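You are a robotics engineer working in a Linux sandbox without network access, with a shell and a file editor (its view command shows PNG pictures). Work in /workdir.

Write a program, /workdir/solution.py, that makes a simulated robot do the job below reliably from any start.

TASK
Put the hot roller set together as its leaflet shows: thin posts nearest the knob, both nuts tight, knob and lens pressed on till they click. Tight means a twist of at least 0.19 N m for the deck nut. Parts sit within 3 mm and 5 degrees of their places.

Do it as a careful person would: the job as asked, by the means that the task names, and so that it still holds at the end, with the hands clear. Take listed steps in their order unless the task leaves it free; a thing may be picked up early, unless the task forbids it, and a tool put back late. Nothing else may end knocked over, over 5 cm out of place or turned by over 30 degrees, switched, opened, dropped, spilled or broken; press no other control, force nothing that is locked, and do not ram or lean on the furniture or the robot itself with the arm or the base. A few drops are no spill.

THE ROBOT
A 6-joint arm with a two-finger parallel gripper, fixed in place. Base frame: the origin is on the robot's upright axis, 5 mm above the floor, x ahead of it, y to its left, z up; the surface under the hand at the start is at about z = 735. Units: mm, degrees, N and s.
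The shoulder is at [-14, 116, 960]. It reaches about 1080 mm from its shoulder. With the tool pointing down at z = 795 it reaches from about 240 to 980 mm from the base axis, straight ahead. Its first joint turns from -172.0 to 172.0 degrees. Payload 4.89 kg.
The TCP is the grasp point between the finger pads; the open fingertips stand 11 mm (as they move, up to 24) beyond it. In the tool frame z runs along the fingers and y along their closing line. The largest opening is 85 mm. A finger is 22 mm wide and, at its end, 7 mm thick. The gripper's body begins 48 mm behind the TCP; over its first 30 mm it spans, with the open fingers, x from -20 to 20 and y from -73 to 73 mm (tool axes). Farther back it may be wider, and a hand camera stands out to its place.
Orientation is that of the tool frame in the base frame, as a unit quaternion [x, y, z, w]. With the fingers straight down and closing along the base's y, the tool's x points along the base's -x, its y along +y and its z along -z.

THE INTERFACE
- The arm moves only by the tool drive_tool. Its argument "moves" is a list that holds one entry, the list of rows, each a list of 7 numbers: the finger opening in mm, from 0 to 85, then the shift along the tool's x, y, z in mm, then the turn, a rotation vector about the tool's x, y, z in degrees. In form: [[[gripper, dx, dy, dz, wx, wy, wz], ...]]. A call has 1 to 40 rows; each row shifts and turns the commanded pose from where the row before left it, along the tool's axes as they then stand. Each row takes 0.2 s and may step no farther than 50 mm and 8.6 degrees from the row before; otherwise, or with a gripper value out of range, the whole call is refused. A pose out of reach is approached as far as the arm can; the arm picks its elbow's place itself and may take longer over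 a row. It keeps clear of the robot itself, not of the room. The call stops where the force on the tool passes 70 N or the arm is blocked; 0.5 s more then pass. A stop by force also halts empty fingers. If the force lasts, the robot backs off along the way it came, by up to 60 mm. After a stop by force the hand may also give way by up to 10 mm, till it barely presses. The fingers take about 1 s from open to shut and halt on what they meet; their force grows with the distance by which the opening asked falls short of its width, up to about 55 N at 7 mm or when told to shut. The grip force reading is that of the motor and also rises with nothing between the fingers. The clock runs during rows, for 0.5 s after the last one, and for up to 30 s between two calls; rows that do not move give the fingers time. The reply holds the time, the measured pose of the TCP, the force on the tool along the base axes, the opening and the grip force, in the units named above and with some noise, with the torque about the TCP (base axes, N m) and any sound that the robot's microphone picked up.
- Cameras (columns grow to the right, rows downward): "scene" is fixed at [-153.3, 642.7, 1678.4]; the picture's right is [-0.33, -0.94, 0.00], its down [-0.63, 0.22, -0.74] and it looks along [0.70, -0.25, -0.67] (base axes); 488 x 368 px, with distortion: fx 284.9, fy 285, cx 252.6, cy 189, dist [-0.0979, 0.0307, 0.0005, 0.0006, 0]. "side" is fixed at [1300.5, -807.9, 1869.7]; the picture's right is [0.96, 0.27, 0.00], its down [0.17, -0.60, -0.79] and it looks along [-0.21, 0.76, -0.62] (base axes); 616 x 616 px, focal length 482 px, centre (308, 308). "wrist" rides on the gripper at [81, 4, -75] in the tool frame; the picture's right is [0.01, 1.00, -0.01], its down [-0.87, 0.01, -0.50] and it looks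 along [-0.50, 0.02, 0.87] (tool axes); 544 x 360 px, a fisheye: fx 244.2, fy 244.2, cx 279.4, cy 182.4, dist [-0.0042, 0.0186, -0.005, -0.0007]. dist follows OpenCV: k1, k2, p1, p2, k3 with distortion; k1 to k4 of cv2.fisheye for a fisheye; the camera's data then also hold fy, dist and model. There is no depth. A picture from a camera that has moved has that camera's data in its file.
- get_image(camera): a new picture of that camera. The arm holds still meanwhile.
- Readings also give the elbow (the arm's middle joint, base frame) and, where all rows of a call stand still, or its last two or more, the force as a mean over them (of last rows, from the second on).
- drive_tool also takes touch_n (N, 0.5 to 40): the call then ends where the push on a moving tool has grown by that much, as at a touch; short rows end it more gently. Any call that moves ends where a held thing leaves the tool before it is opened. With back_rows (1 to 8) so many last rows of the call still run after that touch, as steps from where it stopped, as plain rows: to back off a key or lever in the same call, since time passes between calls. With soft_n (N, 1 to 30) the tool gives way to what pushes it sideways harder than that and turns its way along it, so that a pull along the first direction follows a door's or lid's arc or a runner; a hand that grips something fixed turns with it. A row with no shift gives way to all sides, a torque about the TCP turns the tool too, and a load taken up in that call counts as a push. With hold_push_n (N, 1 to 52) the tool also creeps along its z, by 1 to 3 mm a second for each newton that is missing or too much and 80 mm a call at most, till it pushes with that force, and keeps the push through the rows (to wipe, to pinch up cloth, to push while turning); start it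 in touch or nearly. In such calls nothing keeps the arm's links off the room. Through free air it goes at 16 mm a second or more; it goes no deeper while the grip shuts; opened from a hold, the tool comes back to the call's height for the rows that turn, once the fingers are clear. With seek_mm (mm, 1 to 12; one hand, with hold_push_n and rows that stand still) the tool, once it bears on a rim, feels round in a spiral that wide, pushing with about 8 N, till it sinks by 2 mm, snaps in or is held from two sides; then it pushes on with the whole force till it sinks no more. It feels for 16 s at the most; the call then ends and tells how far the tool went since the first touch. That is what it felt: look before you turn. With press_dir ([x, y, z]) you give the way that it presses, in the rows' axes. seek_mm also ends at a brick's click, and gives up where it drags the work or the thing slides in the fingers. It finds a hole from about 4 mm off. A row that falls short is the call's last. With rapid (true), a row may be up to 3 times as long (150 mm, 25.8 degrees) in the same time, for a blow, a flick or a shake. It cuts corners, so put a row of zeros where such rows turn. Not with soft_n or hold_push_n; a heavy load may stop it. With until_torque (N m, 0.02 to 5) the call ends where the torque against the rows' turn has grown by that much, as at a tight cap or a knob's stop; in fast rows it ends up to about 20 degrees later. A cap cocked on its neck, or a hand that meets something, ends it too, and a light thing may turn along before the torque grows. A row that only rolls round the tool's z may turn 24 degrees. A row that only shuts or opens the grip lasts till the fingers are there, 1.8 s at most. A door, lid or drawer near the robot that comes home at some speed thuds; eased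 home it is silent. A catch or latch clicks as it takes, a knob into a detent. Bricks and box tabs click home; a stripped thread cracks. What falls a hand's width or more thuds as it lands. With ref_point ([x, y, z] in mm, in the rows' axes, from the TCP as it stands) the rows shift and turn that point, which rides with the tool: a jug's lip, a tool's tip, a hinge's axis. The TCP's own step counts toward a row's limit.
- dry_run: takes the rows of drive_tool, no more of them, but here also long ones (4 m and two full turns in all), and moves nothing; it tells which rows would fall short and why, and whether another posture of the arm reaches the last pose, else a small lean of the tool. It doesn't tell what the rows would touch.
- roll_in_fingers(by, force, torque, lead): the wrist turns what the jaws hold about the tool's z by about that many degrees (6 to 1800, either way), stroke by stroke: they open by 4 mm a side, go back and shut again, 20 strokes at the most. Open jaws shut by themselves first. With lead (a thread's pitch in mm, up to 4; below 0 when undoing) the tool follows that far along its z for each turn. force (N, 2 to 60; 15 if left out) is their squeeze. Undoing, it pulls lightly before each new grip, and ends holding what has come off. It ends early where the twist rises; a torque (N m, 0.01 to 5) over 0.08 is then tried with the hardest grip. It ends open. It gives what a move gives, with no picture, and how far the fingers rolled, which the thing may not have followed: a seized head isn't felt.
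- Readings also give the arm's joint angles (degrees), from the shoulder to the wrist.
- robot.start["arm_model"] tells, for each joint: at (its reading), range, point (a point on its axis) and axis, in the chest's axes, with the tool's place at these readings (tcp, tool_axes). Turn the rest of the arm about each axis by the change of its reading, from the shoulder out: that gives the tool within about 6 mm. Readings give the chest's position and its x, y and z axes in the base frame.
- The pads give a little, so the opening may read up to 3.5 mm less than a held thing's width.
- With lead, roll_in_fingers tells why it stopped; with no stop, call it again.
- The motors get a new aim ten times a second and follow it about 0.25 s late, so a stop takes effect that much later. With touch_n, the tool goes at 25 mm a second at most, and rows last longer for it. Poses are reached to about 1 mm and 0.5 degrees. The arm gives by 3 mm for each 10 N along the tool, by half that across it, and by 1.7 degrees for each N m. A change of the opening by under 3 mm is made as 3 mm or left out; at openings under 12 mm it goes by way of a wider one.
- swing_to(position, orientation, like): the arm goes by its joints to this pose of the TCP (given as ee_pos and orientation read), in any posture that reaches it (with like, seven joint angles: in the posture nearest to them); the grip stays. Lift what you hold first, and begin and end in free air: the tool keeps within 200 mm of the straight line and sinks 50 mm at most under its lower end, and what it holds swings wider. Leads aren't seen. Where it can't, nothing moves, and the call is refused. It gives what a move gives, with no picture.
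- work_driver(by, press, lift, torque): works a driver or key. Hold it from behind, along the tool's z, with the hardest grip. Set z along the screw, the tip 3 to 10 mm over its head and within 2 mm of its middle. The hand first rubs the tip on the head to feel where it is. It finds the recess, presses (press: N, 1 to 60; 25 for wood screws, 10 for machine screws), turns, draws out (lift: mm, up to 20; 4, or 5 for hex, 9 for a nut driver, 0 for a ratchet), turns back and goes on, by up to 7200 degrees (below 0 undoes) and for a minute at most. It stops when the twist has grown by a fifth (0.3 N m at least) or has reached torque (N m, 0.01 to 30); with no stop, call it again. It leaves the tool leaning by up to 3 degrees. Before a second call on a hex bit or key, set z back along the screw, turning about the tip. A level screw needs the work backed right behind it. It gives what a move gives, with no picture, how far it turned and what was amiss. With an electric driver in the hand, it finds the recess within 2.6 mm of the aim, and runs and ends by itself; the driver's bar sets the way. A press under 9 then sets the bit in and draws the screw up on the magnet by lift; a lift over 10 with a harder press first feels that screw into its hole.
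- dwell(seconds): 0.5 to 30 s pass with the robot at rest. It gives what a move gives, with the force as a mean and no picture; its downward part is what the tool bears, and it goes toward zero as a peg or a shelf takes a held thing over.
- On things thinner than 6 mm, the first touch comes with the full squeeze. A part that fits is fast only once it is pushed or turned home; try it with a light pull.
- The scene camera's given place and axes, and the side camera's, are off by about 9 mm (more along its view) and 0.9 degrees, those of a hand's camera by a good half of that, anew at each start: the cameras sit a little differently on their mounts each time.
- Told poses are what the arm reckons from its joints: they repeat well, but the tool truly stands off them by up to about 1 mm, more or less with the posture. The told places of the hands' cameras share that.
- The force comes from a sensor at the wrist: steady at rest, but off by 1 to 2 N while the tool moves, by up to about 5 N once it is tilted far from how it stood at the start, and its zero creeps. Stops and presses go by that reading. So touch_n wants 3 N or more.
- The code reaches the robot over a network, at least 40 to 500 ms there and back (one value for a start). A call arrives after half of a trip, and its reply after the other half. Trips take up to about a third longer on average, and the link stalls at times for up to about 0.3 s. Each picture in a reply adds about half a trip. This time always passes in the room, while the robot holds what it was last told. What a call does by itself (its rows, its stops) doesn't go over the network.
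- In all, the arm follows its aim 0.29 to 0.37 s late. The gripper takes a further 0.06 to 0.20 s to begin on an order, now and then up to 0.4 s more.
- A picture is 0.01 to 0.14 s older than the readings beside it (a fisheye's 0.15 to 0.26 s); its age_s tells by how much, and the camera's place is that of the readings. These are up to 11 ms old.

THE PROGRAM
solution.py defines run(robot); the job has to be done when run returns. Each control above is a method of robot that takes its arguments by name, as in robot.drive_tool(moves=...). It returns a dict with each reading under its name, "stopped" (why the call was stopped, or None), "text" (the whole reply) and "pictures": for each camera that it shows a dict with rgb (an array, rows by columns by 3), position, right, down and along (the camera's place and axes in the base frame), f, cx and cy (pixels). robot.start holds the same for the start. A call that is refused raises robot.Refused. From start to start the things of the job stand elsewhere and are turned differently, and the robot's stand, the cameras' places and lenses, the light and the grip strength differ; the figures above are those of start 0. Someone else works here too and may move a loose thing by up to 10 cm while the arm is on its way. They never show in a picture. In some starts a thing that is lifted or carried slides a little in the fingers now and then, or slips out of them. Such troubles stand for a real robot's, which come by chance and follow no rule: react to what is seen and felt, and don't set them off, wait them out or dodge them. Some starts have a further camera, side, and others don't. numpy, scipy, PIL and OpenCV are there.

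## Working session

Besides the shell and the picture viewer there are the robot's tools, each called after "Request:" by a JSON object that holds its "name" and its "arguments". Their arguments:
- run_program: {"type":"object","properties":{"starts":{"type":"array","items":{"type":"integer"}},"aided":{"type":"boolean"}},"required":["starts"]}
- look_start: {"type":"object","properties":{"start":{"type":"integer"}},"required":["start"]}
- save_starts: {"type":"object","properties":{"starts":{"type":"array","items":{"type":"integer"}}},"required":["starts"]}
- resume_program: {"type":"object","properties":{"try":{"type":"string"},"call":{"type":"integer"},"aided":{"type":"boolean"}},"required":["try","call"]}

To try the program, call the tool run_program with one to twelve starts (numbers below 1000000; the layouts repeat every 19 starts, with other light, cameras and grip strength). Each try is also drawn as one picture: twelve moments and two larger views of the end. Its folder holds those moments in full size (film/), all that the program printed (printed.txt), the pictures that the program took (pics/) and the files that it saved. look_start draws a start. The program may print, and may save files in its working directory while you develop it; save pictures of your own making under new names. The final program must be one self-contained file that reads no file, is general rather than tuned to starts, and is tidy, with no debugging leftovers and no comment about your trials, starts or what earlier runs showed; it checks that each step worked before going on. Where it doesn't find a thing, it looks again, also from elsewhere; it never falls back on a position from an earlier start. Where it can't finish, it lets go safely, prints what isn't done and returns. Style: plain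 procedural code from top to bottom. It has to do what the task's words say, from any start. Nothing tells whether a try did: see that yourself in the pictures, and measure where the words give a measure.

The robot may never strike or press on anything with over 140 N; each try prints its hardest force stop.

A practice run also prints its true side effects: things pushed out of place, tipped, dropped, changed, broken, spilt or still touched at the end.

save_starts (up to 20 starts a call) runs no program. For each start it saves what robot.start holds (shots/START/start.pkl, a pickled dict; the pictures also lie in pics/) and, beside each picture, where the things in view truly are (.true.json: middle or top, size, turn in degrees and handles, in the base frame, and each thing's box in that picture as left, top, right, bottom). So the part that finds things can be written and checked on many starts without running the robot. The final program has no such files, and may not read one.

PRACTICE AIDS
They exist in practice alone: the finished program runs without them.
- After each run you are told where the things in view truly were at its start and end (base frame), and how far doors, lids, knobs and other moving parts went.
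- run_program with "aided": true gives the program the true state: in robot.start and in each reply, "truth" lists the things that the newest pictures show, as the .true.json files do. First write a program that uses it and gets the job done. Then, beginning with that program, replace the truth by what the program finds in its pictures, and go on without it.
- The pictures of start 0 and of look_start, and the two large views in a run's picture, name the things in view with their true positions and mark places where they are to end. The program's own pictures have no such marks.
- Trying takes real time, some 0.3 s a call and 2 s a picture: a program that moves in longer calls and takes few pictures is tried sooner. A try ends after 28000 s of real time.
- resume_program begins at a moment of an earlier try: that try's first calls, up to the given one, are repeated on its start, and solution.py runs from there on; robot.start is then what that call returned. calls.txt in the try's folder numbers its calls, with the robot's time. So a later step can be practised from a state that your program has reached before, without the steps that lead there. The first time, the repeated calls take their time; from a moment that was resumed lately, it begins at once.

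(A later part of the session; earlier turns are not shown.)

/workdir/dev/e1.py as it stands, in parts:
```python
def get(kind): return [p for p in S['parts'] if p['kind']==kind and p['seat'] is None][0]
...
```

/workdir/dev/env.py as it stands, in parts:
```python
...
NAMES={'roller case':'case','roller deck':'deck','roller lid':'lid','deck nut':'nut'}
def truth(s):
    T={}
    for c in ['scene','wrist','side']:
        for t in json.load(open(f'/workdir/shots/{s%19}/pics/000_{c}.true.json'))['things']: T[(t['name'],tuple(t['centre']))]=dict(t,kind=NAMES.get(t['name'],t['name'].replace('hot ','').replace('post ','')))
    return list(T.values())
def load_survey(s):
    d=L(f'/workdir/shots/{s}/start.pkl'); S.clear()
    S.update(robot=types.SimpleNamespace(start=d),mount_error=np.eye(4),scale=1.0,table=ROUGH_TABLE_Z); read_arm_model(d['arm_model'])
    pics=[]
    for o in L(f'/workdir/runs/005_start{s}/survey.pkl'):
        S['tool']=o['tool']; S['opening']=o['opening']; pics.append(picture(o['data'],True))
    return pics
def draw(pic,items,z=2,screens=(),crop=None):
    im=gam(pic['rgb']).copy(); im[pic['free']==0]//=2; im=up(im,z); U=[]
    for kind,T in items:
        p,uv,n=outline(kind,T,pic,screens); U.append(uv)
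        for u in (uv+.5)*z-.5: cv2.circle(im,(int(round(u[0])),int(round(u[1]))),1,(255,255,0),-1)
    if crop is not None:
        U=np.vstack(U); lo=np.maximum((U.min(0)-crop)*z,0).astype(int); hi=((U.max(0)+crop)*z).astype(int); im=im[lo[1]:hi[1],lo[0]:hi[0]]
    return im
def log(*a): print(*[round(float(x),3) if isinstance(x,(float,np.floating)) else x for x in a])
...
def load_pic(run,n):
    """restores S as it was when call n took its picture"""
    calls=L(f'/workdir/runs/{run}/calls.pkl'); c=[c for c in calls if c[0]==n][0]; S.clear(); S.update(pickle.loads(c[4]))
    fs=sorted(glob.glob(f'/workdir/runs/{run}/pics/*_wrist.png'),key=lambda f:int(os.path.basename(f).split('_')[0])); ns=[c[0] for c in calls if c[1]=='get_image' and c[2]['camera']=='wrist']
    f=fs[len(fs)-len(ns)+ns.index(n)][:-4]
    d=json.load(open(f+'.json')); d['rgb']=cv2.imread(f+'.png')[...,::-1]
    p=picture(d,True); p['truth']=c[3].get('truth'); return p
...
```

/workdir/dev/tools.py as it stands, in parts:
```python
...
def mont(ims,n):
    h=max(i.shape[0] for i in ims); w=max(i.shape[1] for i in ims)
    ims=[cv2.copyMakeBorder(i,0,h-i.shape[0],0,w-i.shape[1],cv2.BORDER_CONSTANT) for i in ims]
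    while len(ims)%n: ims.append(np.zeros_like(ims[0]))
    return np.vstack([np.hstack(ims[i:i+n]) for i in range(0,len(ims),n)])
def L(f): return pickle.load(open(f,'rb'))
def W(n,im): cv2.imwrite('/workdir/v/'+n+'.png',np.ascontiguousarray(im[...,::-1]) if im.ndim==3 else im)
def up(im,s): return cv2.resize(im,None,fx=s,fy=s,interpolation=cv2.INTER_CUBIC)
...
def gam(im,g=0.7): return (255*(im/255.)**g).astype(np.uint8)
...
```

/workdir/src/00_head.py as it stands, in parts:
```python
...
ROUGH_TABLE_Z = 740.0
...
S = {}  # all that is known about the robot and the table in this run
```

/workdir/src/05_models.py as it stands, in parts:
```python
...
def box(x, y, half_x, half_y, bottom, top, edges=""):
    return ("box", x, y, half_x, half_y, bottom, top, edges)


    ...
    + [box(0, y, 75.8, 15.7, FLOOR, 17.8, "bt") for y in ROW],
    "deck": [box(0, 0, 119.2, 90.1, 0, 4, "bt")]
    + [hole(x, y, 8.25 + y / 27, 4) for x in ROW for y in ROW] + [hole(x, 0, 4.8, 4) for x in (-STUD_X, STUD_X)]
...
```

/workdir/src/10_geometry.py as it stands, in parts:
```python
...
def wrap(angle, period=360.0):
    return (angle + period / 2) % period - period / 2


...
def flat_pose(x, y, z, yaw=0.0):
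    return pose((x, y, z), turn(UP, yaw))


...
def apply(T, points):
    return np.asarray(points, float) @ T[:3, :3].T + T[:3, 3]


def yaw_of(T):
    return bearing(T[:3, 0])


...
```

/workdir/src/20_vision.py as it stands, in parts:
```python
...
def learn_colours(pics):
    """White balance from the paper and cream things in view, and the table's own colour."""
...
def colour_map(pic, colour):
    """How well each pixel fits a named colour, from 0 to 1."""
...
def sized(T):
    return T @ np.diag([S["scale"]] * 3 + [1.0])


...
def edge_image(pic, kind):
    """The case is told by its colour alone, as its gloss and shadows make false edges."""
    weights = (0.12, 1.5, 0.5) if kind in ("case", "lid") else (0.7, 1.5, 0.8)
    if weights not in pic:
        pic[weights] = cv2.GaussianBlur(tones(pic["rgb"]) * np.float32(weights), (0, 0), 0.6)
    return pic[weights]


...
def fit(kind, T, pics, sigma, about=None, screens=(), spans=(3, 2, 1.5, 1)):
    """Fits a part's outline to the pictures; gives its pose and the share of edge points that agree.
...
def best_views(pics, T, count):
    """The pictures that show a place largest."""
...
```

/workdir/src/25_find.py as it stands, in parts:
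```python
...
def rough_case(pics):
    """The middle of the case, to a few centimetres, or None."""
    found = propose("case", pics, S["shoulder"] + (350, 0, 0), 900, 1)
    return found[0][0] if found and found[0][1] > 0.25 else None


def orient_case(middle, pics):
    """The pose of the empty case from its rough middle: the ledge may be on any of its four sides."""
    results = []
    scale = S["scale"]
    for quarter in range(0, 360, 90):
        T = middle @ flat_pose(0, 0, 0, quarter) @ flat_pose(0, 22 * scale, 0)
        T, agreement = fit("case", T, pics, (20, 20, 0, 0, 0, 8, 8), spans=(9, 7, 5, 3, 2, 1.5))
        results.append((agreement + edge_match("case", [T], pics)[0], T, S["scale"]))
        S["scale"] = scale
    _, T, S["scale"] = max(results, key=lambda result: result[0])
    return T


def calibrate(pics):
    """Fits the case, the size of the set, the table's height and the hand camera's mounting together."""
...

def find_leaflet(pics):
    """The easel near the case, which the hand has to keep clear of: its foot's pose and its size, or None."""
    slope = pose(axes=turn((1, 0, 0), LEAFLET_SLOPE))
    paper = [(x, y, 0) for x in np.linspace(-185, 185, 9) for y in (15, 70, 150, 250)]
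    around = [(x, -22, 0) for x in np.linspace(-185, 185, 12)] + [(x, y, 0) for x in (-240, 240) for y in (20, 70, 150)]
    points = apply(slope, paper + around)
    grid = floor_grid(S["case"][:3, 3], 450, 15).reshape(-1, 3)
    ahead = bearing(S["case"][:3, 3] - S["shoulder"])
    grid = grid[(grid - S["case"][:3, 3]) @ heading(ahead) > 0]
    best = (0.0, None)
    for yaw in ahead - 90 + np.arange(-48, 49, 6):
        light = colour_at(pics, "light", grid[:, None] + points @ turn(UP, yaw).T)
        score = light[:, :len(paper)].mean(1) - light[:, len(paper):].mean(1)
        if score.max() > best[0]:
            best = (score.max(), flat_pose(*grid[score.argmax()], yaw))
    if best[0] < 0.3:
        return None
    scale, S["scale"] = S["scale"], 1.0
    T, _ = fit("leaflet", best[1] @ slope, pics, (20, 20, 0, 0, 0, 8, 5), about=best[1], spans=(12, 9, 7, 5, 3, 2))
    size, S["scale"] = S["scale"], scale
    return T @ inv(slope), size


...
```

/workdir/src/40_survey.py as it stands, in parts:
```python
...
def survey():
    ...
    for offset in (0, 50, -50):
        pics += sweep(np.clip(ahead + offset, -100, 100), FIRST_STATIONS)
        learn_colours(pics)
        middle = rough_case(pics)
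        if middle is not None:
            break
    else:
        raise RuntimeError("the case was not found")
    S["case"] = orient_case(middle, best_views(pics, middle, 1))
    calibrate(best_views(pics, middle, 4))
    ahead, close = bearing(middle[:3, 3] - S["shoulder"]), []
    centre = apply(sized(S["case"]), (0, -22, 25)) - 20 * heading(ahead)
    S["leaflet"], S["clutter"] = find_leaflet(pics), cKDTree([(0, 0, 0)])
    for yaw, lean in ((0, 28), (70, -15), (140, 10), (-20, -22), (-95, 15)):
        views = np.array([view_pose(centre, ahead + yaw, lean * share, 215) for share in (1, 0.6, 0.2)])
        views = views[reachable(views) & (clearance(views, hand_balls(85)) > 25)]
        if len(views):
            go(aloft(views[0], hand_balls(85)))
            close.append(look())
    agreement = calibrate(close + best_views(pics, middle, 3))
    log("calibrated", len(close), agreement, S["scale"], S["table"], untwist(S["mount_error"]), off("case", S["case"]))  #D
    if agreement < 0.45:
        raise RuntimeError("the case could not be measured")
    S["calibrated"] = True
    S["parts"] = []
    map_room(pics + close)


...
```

View /workdir/v/a.png

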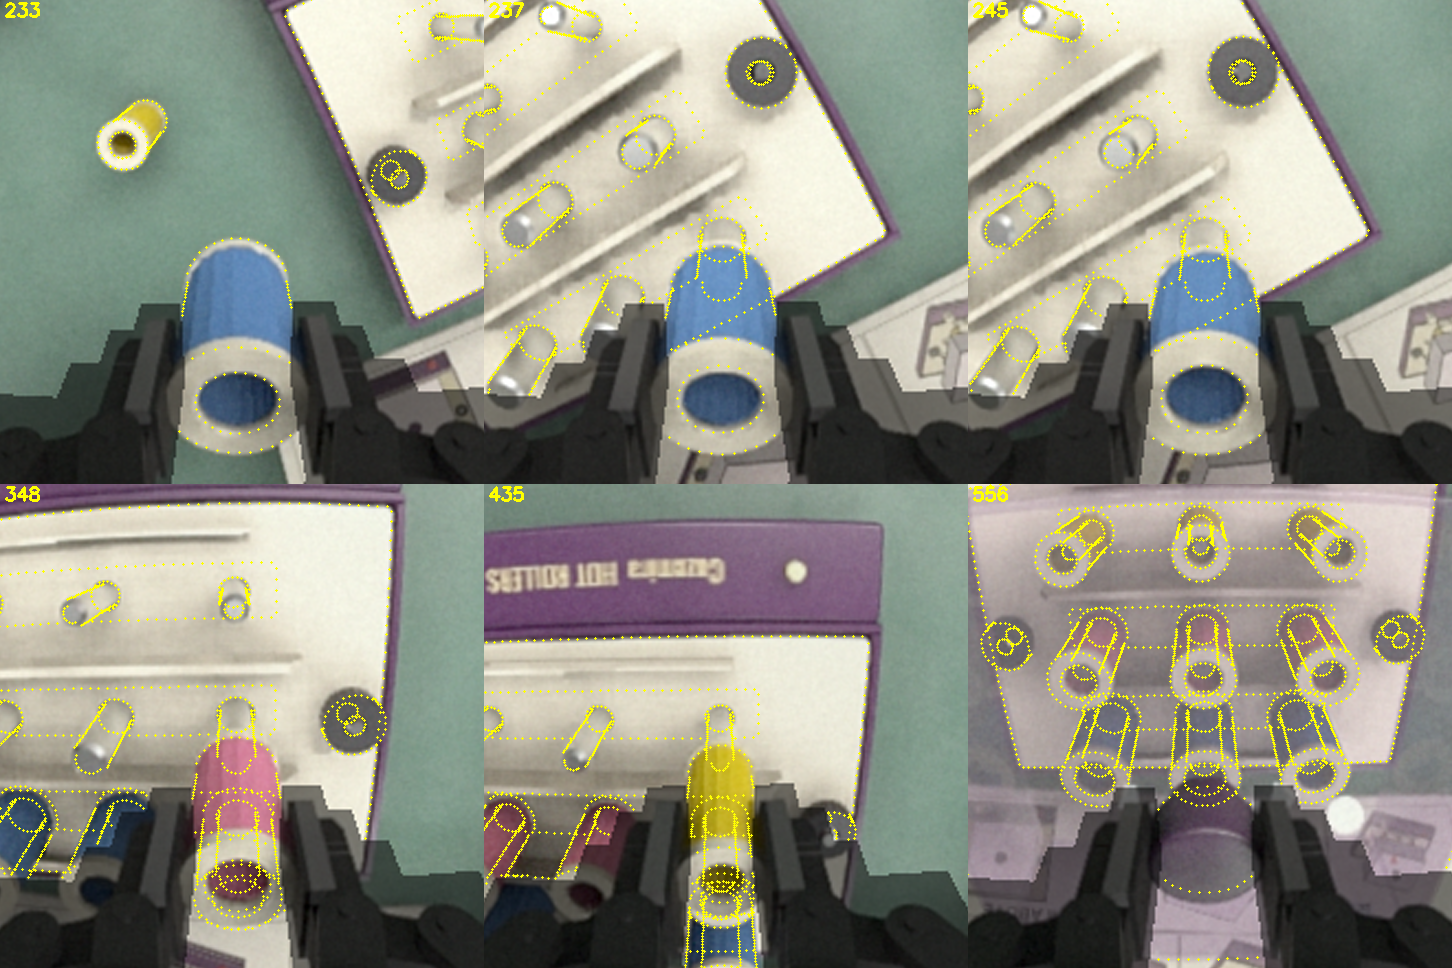

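```bash
cd /workdir && python3 - <<'E'
p='src/05_models.py'; s=open(p).read()
s=s.replace('''    "deck": [box(0, 0, 119.2''','''    "case outline": [box(0, 0, 124.8, 117.7, 4.5, 31, "bt")],
    "deck": [box(0, 0, 119.2''')
open(p,'w').write(s)
p='src/20_vision.py'; s=open(p).read()
s=s.replace('''    weights = (0.12''','''    if kind == "case outline":
        return 100 * colour_map(pic, "purple")[..., None].repeat(2, -1)
    weights = (0.12''')
open(p,'w').write(s)
p='src/25_find.py'; s=open(p).read()
a=s.index('def orient_case'); b=s.index('def find_leaflet')
s=s[:a]+'''def calibrate(middle, pics):
    """Fits the case, the size of the set, the table's height and the hand camera's mounting together.

    The outline comes first, as it can't be mistaken; the ledge may then be on any of four sides.
    """
    sigma = (20, 20, 15, 0, 0, 8, 6, 6, 6, 10, 0.7, 0.7, 0.7)
    results = []
    for quarter in (0, 90):
        S.update(scale=1.0, mount_error=np.eye(4))
        outer, _ = fit("case outline", middle @ flat_pose(0, 0, 0, quarter), pics, sigma, spans=(25, 18, 12, 8, 5, 3))
        begin = {key: S[key] for key in ("scale", "mount_error")}
        for half in (0, 180):
            S.update(begin)
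            T = outer @ flat_pose(0, 0, 0, half) @ flat_pose(0, 22 * S["scale"], 0)
            T, agreement = fit("case", T, pics, sigma, spans=(4, 3, 3, 2, 1.5, 1))
            results.append((agreement, dict(case=T, table=T[2, 3], scale=S["scale"], mount_error=S["mount_error"])))
    log("sides", [round(r[0], 2) for r in results])  #D
    agreement, best = max(results, key=lambda result: result[0])
    S.update(best)
    return agreement


'''+s[b:]
open(p,'w').write(s)
p='src/40_survey.py'; s=open(p).read()
s=s.replace('''    S["case"] = orient_case(middle, best_views(pics, middle, 1))
    calibrate(best_views(pics, middle, 4))''','''    calibrate(middle, best_views(pics, middle, 4))''').replace("calibrate(close + best","calibrate(middle, close + best")
open(p,'w').write(s)
E
cat >> dev/env.py <<'E'
def first_pics(run,count=11):
    ns=[c[0] for c in L(f'/workdir/runs/{run}/calls.pkl') if c[1]=='get_image'][:count]
    pics=[load_pic(run,n) for n in ns]; S.update(scale=1.0,mount_error=np.eye(4),table=ROUGH_TABLE_Z); return pics
E
cat > dev/t2.py <<'E'
exec(open('/workdir/dev/env.py').read())
for run in sys.argv[1:]:
    s=int(run.split('start')[-1]); n=6 if 'start' in run else 8
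    pics=first_pics(run) if n==6 else load_survey(s); t0=time.time(); learn_colours(pics[:n]); tc=[t for t in truth(s) if t['kind']=='case'][0]
    m=rough_case(pics[:n]); log=lambda *a:print(np.array(a[1]),end=' ')
    for P in (best_views(pics[:n],m,4),pics[n:]+best_views(pics[:n],m,3)):
        a=calibrate(m,P)
        print('%.1f'%(S['scale']*250-tc['size'][0]),(apply(sized(S['case']),(0,-22,25))-tc['centre'])[:2],round(wrap(yaw_of(S['case'])-tc['yaw']),1),'z %.1f'%(S['table']-tc['foot_top_z'][0]),end=' | ')
    print(s,'t %.1f'%(time.time()-t0))
E
python3 dev/t2.py 010_start{8,11,4,6,7,12} 006_start{2,3} 0 1 5 9 10
```

```text
[0.42 0.67 0.32 0.29] 1.3 [5.49 8.12] 0.1 z -10.8 | [0.39 0.78 0.29 0.31] -0.1 [0.08 0.77] 0.1 z 0.2 | 8 t 3.2
[0.44 0.63 0.31 0.32] -0.5 [15.48 16.65] -0.3 z -5.7 | [0.33 0.79 0.22 0.22] -0.5 [-0.16  0.19] -0.3 z 0.7 | 11 t 3.1
[0.52 0.75 0.34 0.33] 0.8 [ 3.16 -0.21] -0.1 z -8.9 | [0.41 0.78 0.19 0.19] -0.5 [-0.48 -0.55] -0.2 z 1.2 | 4 t 3.2
[0.51 0.63 0.28 0.29] -0.7 [0.43 0.8 ] 0.2 z -4.1 | [0.41 0.7  0.18 0.16] -1.0 [0.06 0.37] 0.3 z 0.1 | 6 t 3.2
[0.47 0.77 0.27 0.26] 0.2 [-0.61  0.71] -0.4 z 3.5 | [0.4  0.81 0.28 0.28] -0.1 [-0.7 -0.2] -0.5 z 0.4 | 7 t 3.2
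[0.39 0.59 0.28 0.24] -0.1 [ 5.45 -0.34] 0.1 z -11.0 | [0.33 0.72 0.22 0.2 ] -0.9 [ 0.22 -0.71] 0.1 z 0.4 | 12 t 3.2
[0.43 0.71 0.27 0.35] -2.8 [-2.63  3.87] -0.4 z -5.6 | [0.36 0.81 0.26 0.28] -2.2 [-0.18  0.16] -0.5 z 0.6 | 2 t 3.2
[0.42 0.72 0.34 0.33] -0.1 [-1.45  2.97] 0.1 z 2.7 | [0.34 0.76 0.21 0.18] -1.0 [ 0.34 -0.09] -0.0 z 1.2 | 3 t 3.0
[0.42 0.72 0.36 0.37] -0.6 [1.02 6.03] 0.6 z 3.0 | [0.34 0.78 0.22 0.21] -1.4 [0.72 0.19] 0.5 z 0.5 | 0 t 3.1
[0.48 0.87 0.35 0.35] 0.3 [2.04 3.48] 0.4 z -4.3 | [0.38 0.78 0.2  0.19] -0.2 [-1.26 -0.14] 0.3 z -0.5 | 1 t 3.3
[0.47 0.75 0.35 0.38] 0.1 [-1.11  0.73] -0.4 z -4.4 | [0.34 0.81 0.19 0.17] -0.5 [-0.24  0.17] -0.4 z -0.2 | 5 t 3.2
[0.76 0.47 0.26 0.32] 0.2 [0.23 3.45] 0.6 z -10.1 | [0.84 0.38 0.21 0.18] 0.6 [-0.17  0.17] 0.4 z 1.1 | 9 t 3.2
[0.5  0.69 0.34 0.35] -0.6 [1.32 0.89] 0.3 z -4.4 | [0.4  0.8  0.28 0.29] -1.1 [0.07 0.01] 0.4 z 0.2 | 10 t 3.2
```

```bash
cd /workdir && cat > dev/slides.py <<'E'
exec(open('/workdir/dev/env.py').read())
for run in sys.argv[1:]:
    last=None
    for c in L(f'/workdir/runs/{run}/calls.pkl'):
        if c[4] is None: continue
        st=pickle.loads(c[4]); h=st['held']
        if h is None or st['opening']<3: last=None; continue
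        tr=c[3]['truth']; tr=tr['things'] if isinstance(tr,dict) else tr
        ts=[apply(inv(st['tool']),t['centre']) for t in tr if NAMES.get(t['name'],t['name'].replace('hot ','').replace('post ',''))==h['kind']]
        if not ts: continue
        p=min(ts,key=np.linalg.norm)
        if np.linalg.norm(p)>75: continue
        if last is not None and np.linalg.norm(p-last)>1.5: print(run,c[0],h['kind'],p-last)
        last=p
E
python3 dev/slides.py 010_start{4,6,7,12} 006_start{2,3,4}
cat > /tmp/a.py <<'E'
exec(open('/workdir/dev/env.py').read())
ims=[]
for run,n,box in [('010_start4',547,(130,40,430,300)),('010_start4',552,(0,0,544,360)),('010_start4',562,(130,40,430,300))]:
    p=load_pic(run,n); lid=[q for q in S['parts'] if q['kind']=='lid'][0]; T=p['tool']@S['in_hand'] if S['held'] else lid['pose']
    z=2 if box[0] else 1.4
    for im in (up(gam(p['rgb']),z),draw(p,[('lid',T)],z)): ims.append(im[int(box[1]*z):int(box[3]*z),int(box[0]*z):int(box[2]*z)])
W('a',mont(ims,2))
print([t for t in truth(4) if t['kind']=='lid'],S['scale'])
E
python3 /tmp/a.py
```

```text
010_start4 245 large roller [-1.48 -0.13  0.39]
010_start4 398 medium roller [-1.33 -0.54 -1.05]
010_start7 511 lid [ 1.32 -1.2   7.79]
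010_start7 521 lid [-2.75  0.23 -0.43]
[{'name': 'roller lid', 'centre': [905.0, 316.0, 791.0], 'size': [174.0, 174.0, 93.0], 'yaw': -95.0, 'tilt': 0, 'foot_top_z': [745.0, 838.0], 'box': [146, 235, 221, 297], 'kind': 'lid'}] 1.0057974832295895
```

View /workdir/v/a.png

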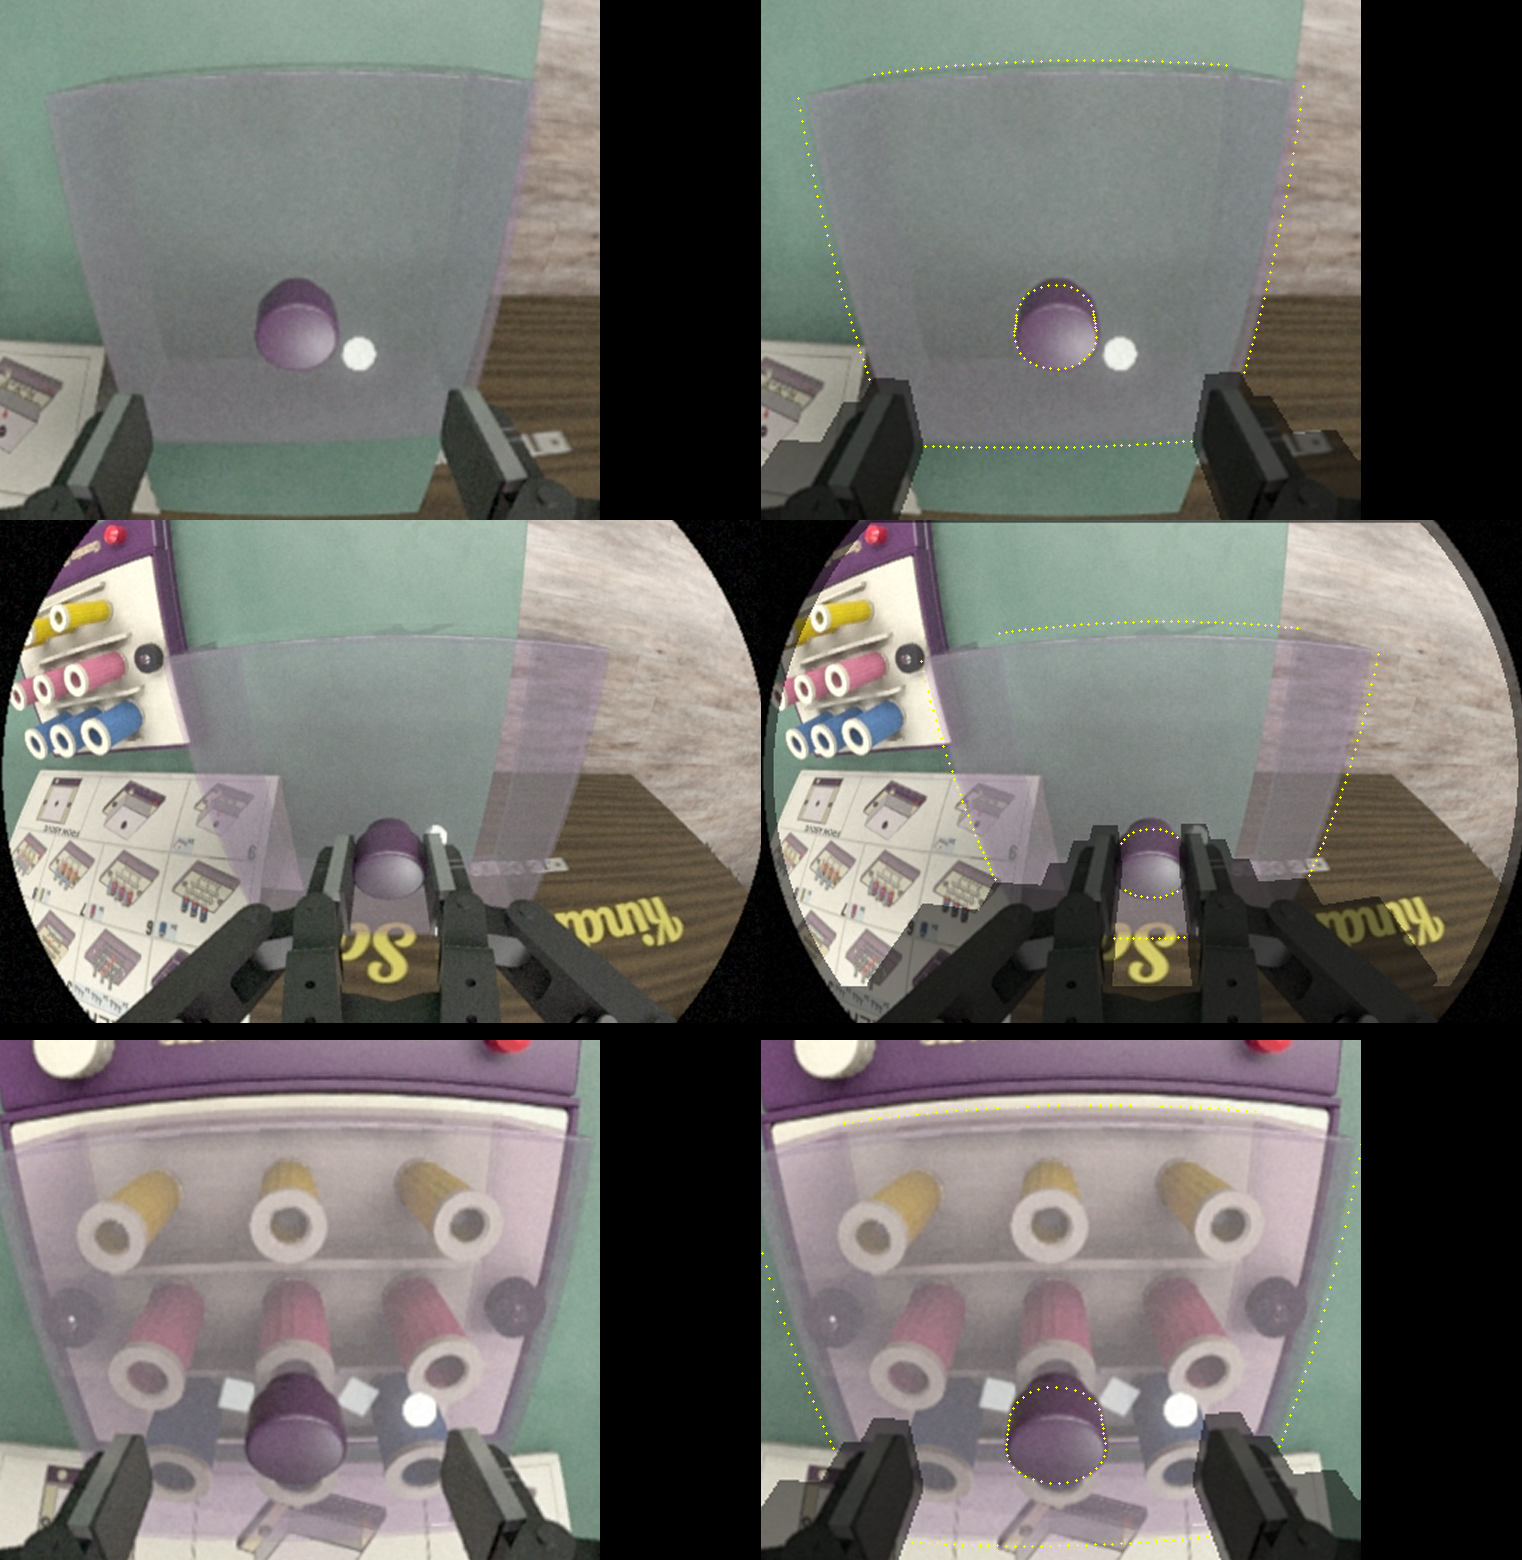

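```bash
cd /workdir && ls . src dev runs && wc -l src/* dev/*.py && cat src/00_head.py src/05_models.py src/10_geometry.py
```

```text
.:
dev
pics
runs
shots
solution.py
src
start0
up.py
v

dev:
S0.pkl
S1.pkl
S10.pkl
S2.pkl
S5.pkl
S9.pkl
an3.py
ba.py
base.py
build.py
cal0.npy
debug.py
e1.py
e2.py
env.py
ex1.py
ex2.py
ex3.py
ex_base.py
head.py
lg.sh
m1.py
meas.py
slides.py
survey_run.py
t1.py
t2.py
tools.py

runs:
002_start0
003_start0
004_start0
005_start0
005_start1
005_start10
005_start2
005_start5
005_start9
006_start2
006_start3
006_start4
007_start3
008_start3
009_start3
010_start11
010_start12
010_start4
010_start6
010_start7
010_start8

src:
00_head.py
05_models.py
10_geometry.py
20_vision.py
25_find.py
30_arm.py
35_motion.py
40_survey.py
50_handle.py
60_steps.py
90_run.py
   22 src/00_head.py
   70 src/05_models.py
  105 src/10_geometry.py
  331 src/20_vision.py
  167 src/25_find.py
   76 src/30_arm.py
  140 src/35_motion.py
   80 src/40_survey.py
  148 src/50_handle.py
   85 src/60_steps.py
   13 src/90_run.py
   18 dev/an3.py
   35 dev/ba.py
   44 dev/base.py
   16 dev/build.py
   55 dev/debug.py
   15 dev/e1.py
   21 dev/e2.py
   49 dev/env.py
   20 dev/ex1.py
   40 dev/ex2.py
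   23 dev/ex3.py
   31 dev/ex_base.py
    6 dev/head.py
   13 dev/m1.py
   63 dev/meas.py
   14 dev/slides.py
   65 dev/survey_run.py
   13 dev/t1.py
    9 dev/t2.py
   26 dev/tools.py
 1813 total
"""Puts the hot roller set together in the order of its leaflet.

The hand camera surveys the table and is calibrated on the case. Each part is
then found anew, picked, measured in the fingers, set in by touch and checked.
Lengths are in mm, angles in degrees; poses are 4 x 4 matrices.
"""
import cv2
import numpy as np
from numpy.linalg import inv
from scipy.spatial import cKDTree
from scipy.spatial.transform import Rotation

UP = np.array([0.0, 0.0, 1.0])
ROUGH_TABLE_Z = 740.0
TRAVEL_HEIGHT = 115.0
RELEASE = 9.0
GIVE = 0.3
THREAD_LEAD = 1.25
TIGHT = 0.34
FIRST_STATIONS = ((470, 36), (470, 0), (470, -36), (770, -26), (770, 0), (770, 26))

S = {}  # all that is known about the robot and the table in this run


# ------------------------------------------------------------- part models
# Shapes at nominal size; the size of the set at hand is measured on the case.
# A solid is (form, x, y, half x, half y, bottom, top, edges). Its edges say what a
# picture is matched on: t top outline, c top crease, b bottom outline, v sides.

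def box(x, y, half_x, half_y, bottom, top, edges=""):
    return ("box", x, y, half_x, half_y, bottom, top, edges)


def rod(x, y, radius, bottom, top, edges=""):
    return ("rod", x, y, radius, radius, bottom, top, edges)


def hole(x, y, radius, height):
    return ("hole", x, y, radius, radius, height - 0.01, height, "tc")


PITCH = 54.0
ROW = (-PITCH, 0.0, PITCH)
STUD_X = 104.0
LAMP, SHAFT = (-85.0, -118.0), (80.0, -118.0)
FLOOR, LEDGE, DECK_TOP = 14.0, 28.0, 32.0
LEAFLET_SLOPE = 62.0
HEATERS = {"thin heater": 5.0, "medium heater": 7.0, "thick heater": 9.0}
ROLLERS = {"small roller": (11.0, 5.8, "yellow"), "medium roller": (14.0, 7.9, "pink"),
           "large roller": (17.0, 9.9, "blue")}
COUNTS = {**dict.fromkeys(HEATERS, 1), **dict.fromkeys(ROLLERS, 3), "deck": 1, "nut": 2, "lens": 1, "knob": 1, "lid": 1}

SOLIDS = {
    "case": [box(0, -22, 124.8, 117.7, 4.5, FLOOR, "b"), box(0, -117.8, 124.8, 21.8, FLOOR, 28.6, "t"),
             box(0, 94.4, 124.8, 1.5, FLOOR, 32, "t"), box(0, -94.4, 124.8, 1.5, FLOOR, 32),
             rod(*LAMP, 3.7, 28.6, 37.8, "tv"), rod(*SHAFT, 3, LEDGE, 38)]
    + [box(x, 0, 1.5, 96, FLOOR, 32, "t") for x in (-123.3, 123.3)]
    + [rod(x, 0, r, FLOOR, top) for x in (-STUD_X, STUD_X) for r, top in ((11, LEDGE), (4, 50))]
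    + [box(0, y, 75.8, 15.7, FLOOR, 17.8, "bt") for y in ROW],
    "case outline": [box(0, 0, 124.8, 117.7, 4.5, 31, "bt")],
    "deck": [box(0, 0, 119.2, 90.1, 0, 4, "bt")]
    + [hole(x, y, 8.25 + y / 27, 4) for x in ROW for y in ROW] + [hole(x, 0, 4.8, 4) for x in (-STUD_X, STUD_X)]
    + [box(0, y, 82, 2, 4, 22) for y in (-26, 26)] + [box(0, y, 60, 1.5, 4, 10) for y in (-81, 81)],
    "nut": [rod(0, 0, 13.5, 4, 15, "tcv"), rod(0, 0, 8, 0, 4), hole(0, 0, 4.4, 15)],
    "lens": [rod(0, 0, 7.8, 0, 12, "bv"), rod(0, 0, 4, 12, 16, "t")],
    "knob": [rod(0, 0, 12.8, 0, 17.8, "tcv")],
    "lid": [box(0, 0, 86, 86, 0, 70, "bt"), rod(0, 0, 9, 70, 80), rod(0, 0, 14.2, 80, 92, "btv")],
    "leaflet": [box(0, 147, 207, 147, -1, 0, "t")],
}
for name, post in HEATERS.items():
    SOLIDS[name] = ([box(0, 0, 71.8, 11.7, 0, 12.7, "tc")] + [rod(x, 0, post, 12.7, 62, "v") for x in ROW]
                    + [rod(x, 0, post - 2, 62, 64, "t") for x in ROW])
for name, (outer, bore, _) in ROLLERS.items():
    SOLIDS[name] = [rod(0, 0, outer, 55, 58, "tc"), hole(0, 0, bore, 58), rod(0, 0, outer - 0.6, 3, 55, "v"),
                    rod(0, 0, outer, 0, 3, "b")]

# Colour patches of an upright part, seen from above:
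# (colour, wanted or unwanted, height, form, outer half size, inner half size).
PATCHES = {
    "case": [("purple", True, 30, "box", (120, 114), (0, 0)), ("purple", False, 30, "box", (145, 140), (130, 124))],
    "deck": [("light", True, 4, "box", (115, 86), (0, 0)), ("light", False, 4, "box", (136, 107), (123, 94))],
    "nut": [("grey", True, 13, "rod", 12, 0), ("other", False, 10, "rod", 23, 18)],
    "lens": [("red", True, 8, "rod", 6, 0), ("other", False, 8, "rod", 19, 14)],
    "knob": [("light", True, 18, "rod", 11, 0), ("other", False, 11, "rod", 24, 19)],
    "lid": [("purple", True, 89, "rod", 12, 0), ("purple", False, 88, "rod", 28, 21),
            ("green", False, 70, "rod", 70, 0)],
}
for name in HEATERS:
    PATCHES[name] = [("plain", True, 13, "box", (70, 10), (0, 0)), ("plain", False, 13, "box", (84, 21), (75, 15))]
for name, (outer, bore, _) in ROLLERS.items():
    PATCHES[name] = [("light", True, 58, "rod", outer - 1, bore + 1), ("light", False, 58, "rod", bore - 1.5, 0),
                     ("light", False, 58, "rod", outer + 6, outer + 2.5)]


# ---------------------------------------------------------------- geometry

def unit(v):
    v = np.asarray(v, float)
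    return v / (np.linalg.norm(v, axis=-1, keepdims=True) + 1e-12)


def wrap(angle, period=360.0):
    return (angle + period / 2) % period - period / 2


def heading(angle):
    return np.array([np.cos(np.radians(angle)), np.sin(np.radians(angle)), 0.0])


def bearing(v):
    return np.degrees(np.arctan2(v[1], v[0]))


def turn(axis, angle):
    return Rotation.from_rotvec(unit(axis) * np.radians(angle)).as_matrix()


def pose(position=(0, 0, 0), axes=np.eye(3)):
    T = np.eye(4)
    T[:3, :3], T[:3, 3] = axes, position
    return T


def flat_pose(x, y, z, yaw=0.0):
    return pose((x, y, z), turn(UP, yaw))


def shifted(T, v):
    return pose(T[:3, 3] + v, T[:3, :3])


def apply(T, points):
    return np.asarray(points, float) @ T[:3, :3].T + T[:3, 3]


def yaw_of(T):
    return bearing(T[:3, 0])


def tilt_of(T):
    return np.degrees(np.arccos(np.clip(T[2, 2], -1, 1)))


def gap(A, B):
    """Level distance between two poses."""
    return np.linalg.norm(A[:2, 3] - B[:2, 3])


def twist(x):
    """Pose from a shift and a rotation vector."""
    return pose(x[:3], Rotation.from_rotvec(np.radians(x[3:6])).as_matrix())


def untwist(T):
    return np.r_[T[:3, 3], np.degrees(Rotation.from_matrix(T[:3, :3]).as_rotvec())]


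def hand_axes(yaw, lean=0.0):
    """Fingers down, the camera facing along yaw, the fingertips leaning ahead."""
    return turn(UP, yaw) @ turn((0, 1, 0), -lean) @ np.diag([-1.0, 1.0, -1.0])


# ----------------------------------------------------------------- cameras

def camera_pose(pic):
    return pic["told"] @ S["mount_error"] if "tool" in pic else pic["told"]


def lens(pic, c):
    """Pixels of points given in the camera's frame."""
    x, y, z = c[..., 0], c[..., 1], c[..., 2]
    d = pic["dist"]
    if pic["fisheye"]:
        r = np.hypot(x, y) + 1e-9
        t = np.arctan2(r, z)
        t2 = np.minimum(t * t, 2.5)
        k = t * (1 + t2 * (d[0] + t2 * (d[1] + t2 * (d[2] + t2 * d[3])))) / r
        u, v = x * k, y * k
    else:
        a, b = x / np.maximum(z, 1.0), y / np.maximum(z, 1.0)
        r2 = np.minimum(a * a + b * b, 2.0)
        k = 1 + r2 * (d[0] + r2 * d[1])
        u, v = a * k, b * k
    return np.stack([pic["fx"] * u + pic["cx"], pic["fy"] * v + pic["cy"]], -1)


def project(pic, points):
    return lens(pic, apply(inv(camera_pose(pic)), points))


def sample(image, uv):
    """Values of an image at pixels uv; zero outside it."""
    flat = np.clip(uv.reshape(-1, 2), -9, 9999).astype(np.float32)
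    count = len(flat)
    flat = np.concatenate([flat, np.zeros((1024 - count % 1024, 2), np.float32)])
    values = cv2.remap(image, flat.reshape(-1, 1024, 2), None, cv2.INTER_LINEAR)
    return values.reshape((-1,) + image.shape[2:])[:count].reshape(uv.shape[:-1] + image.shape[2:])
```

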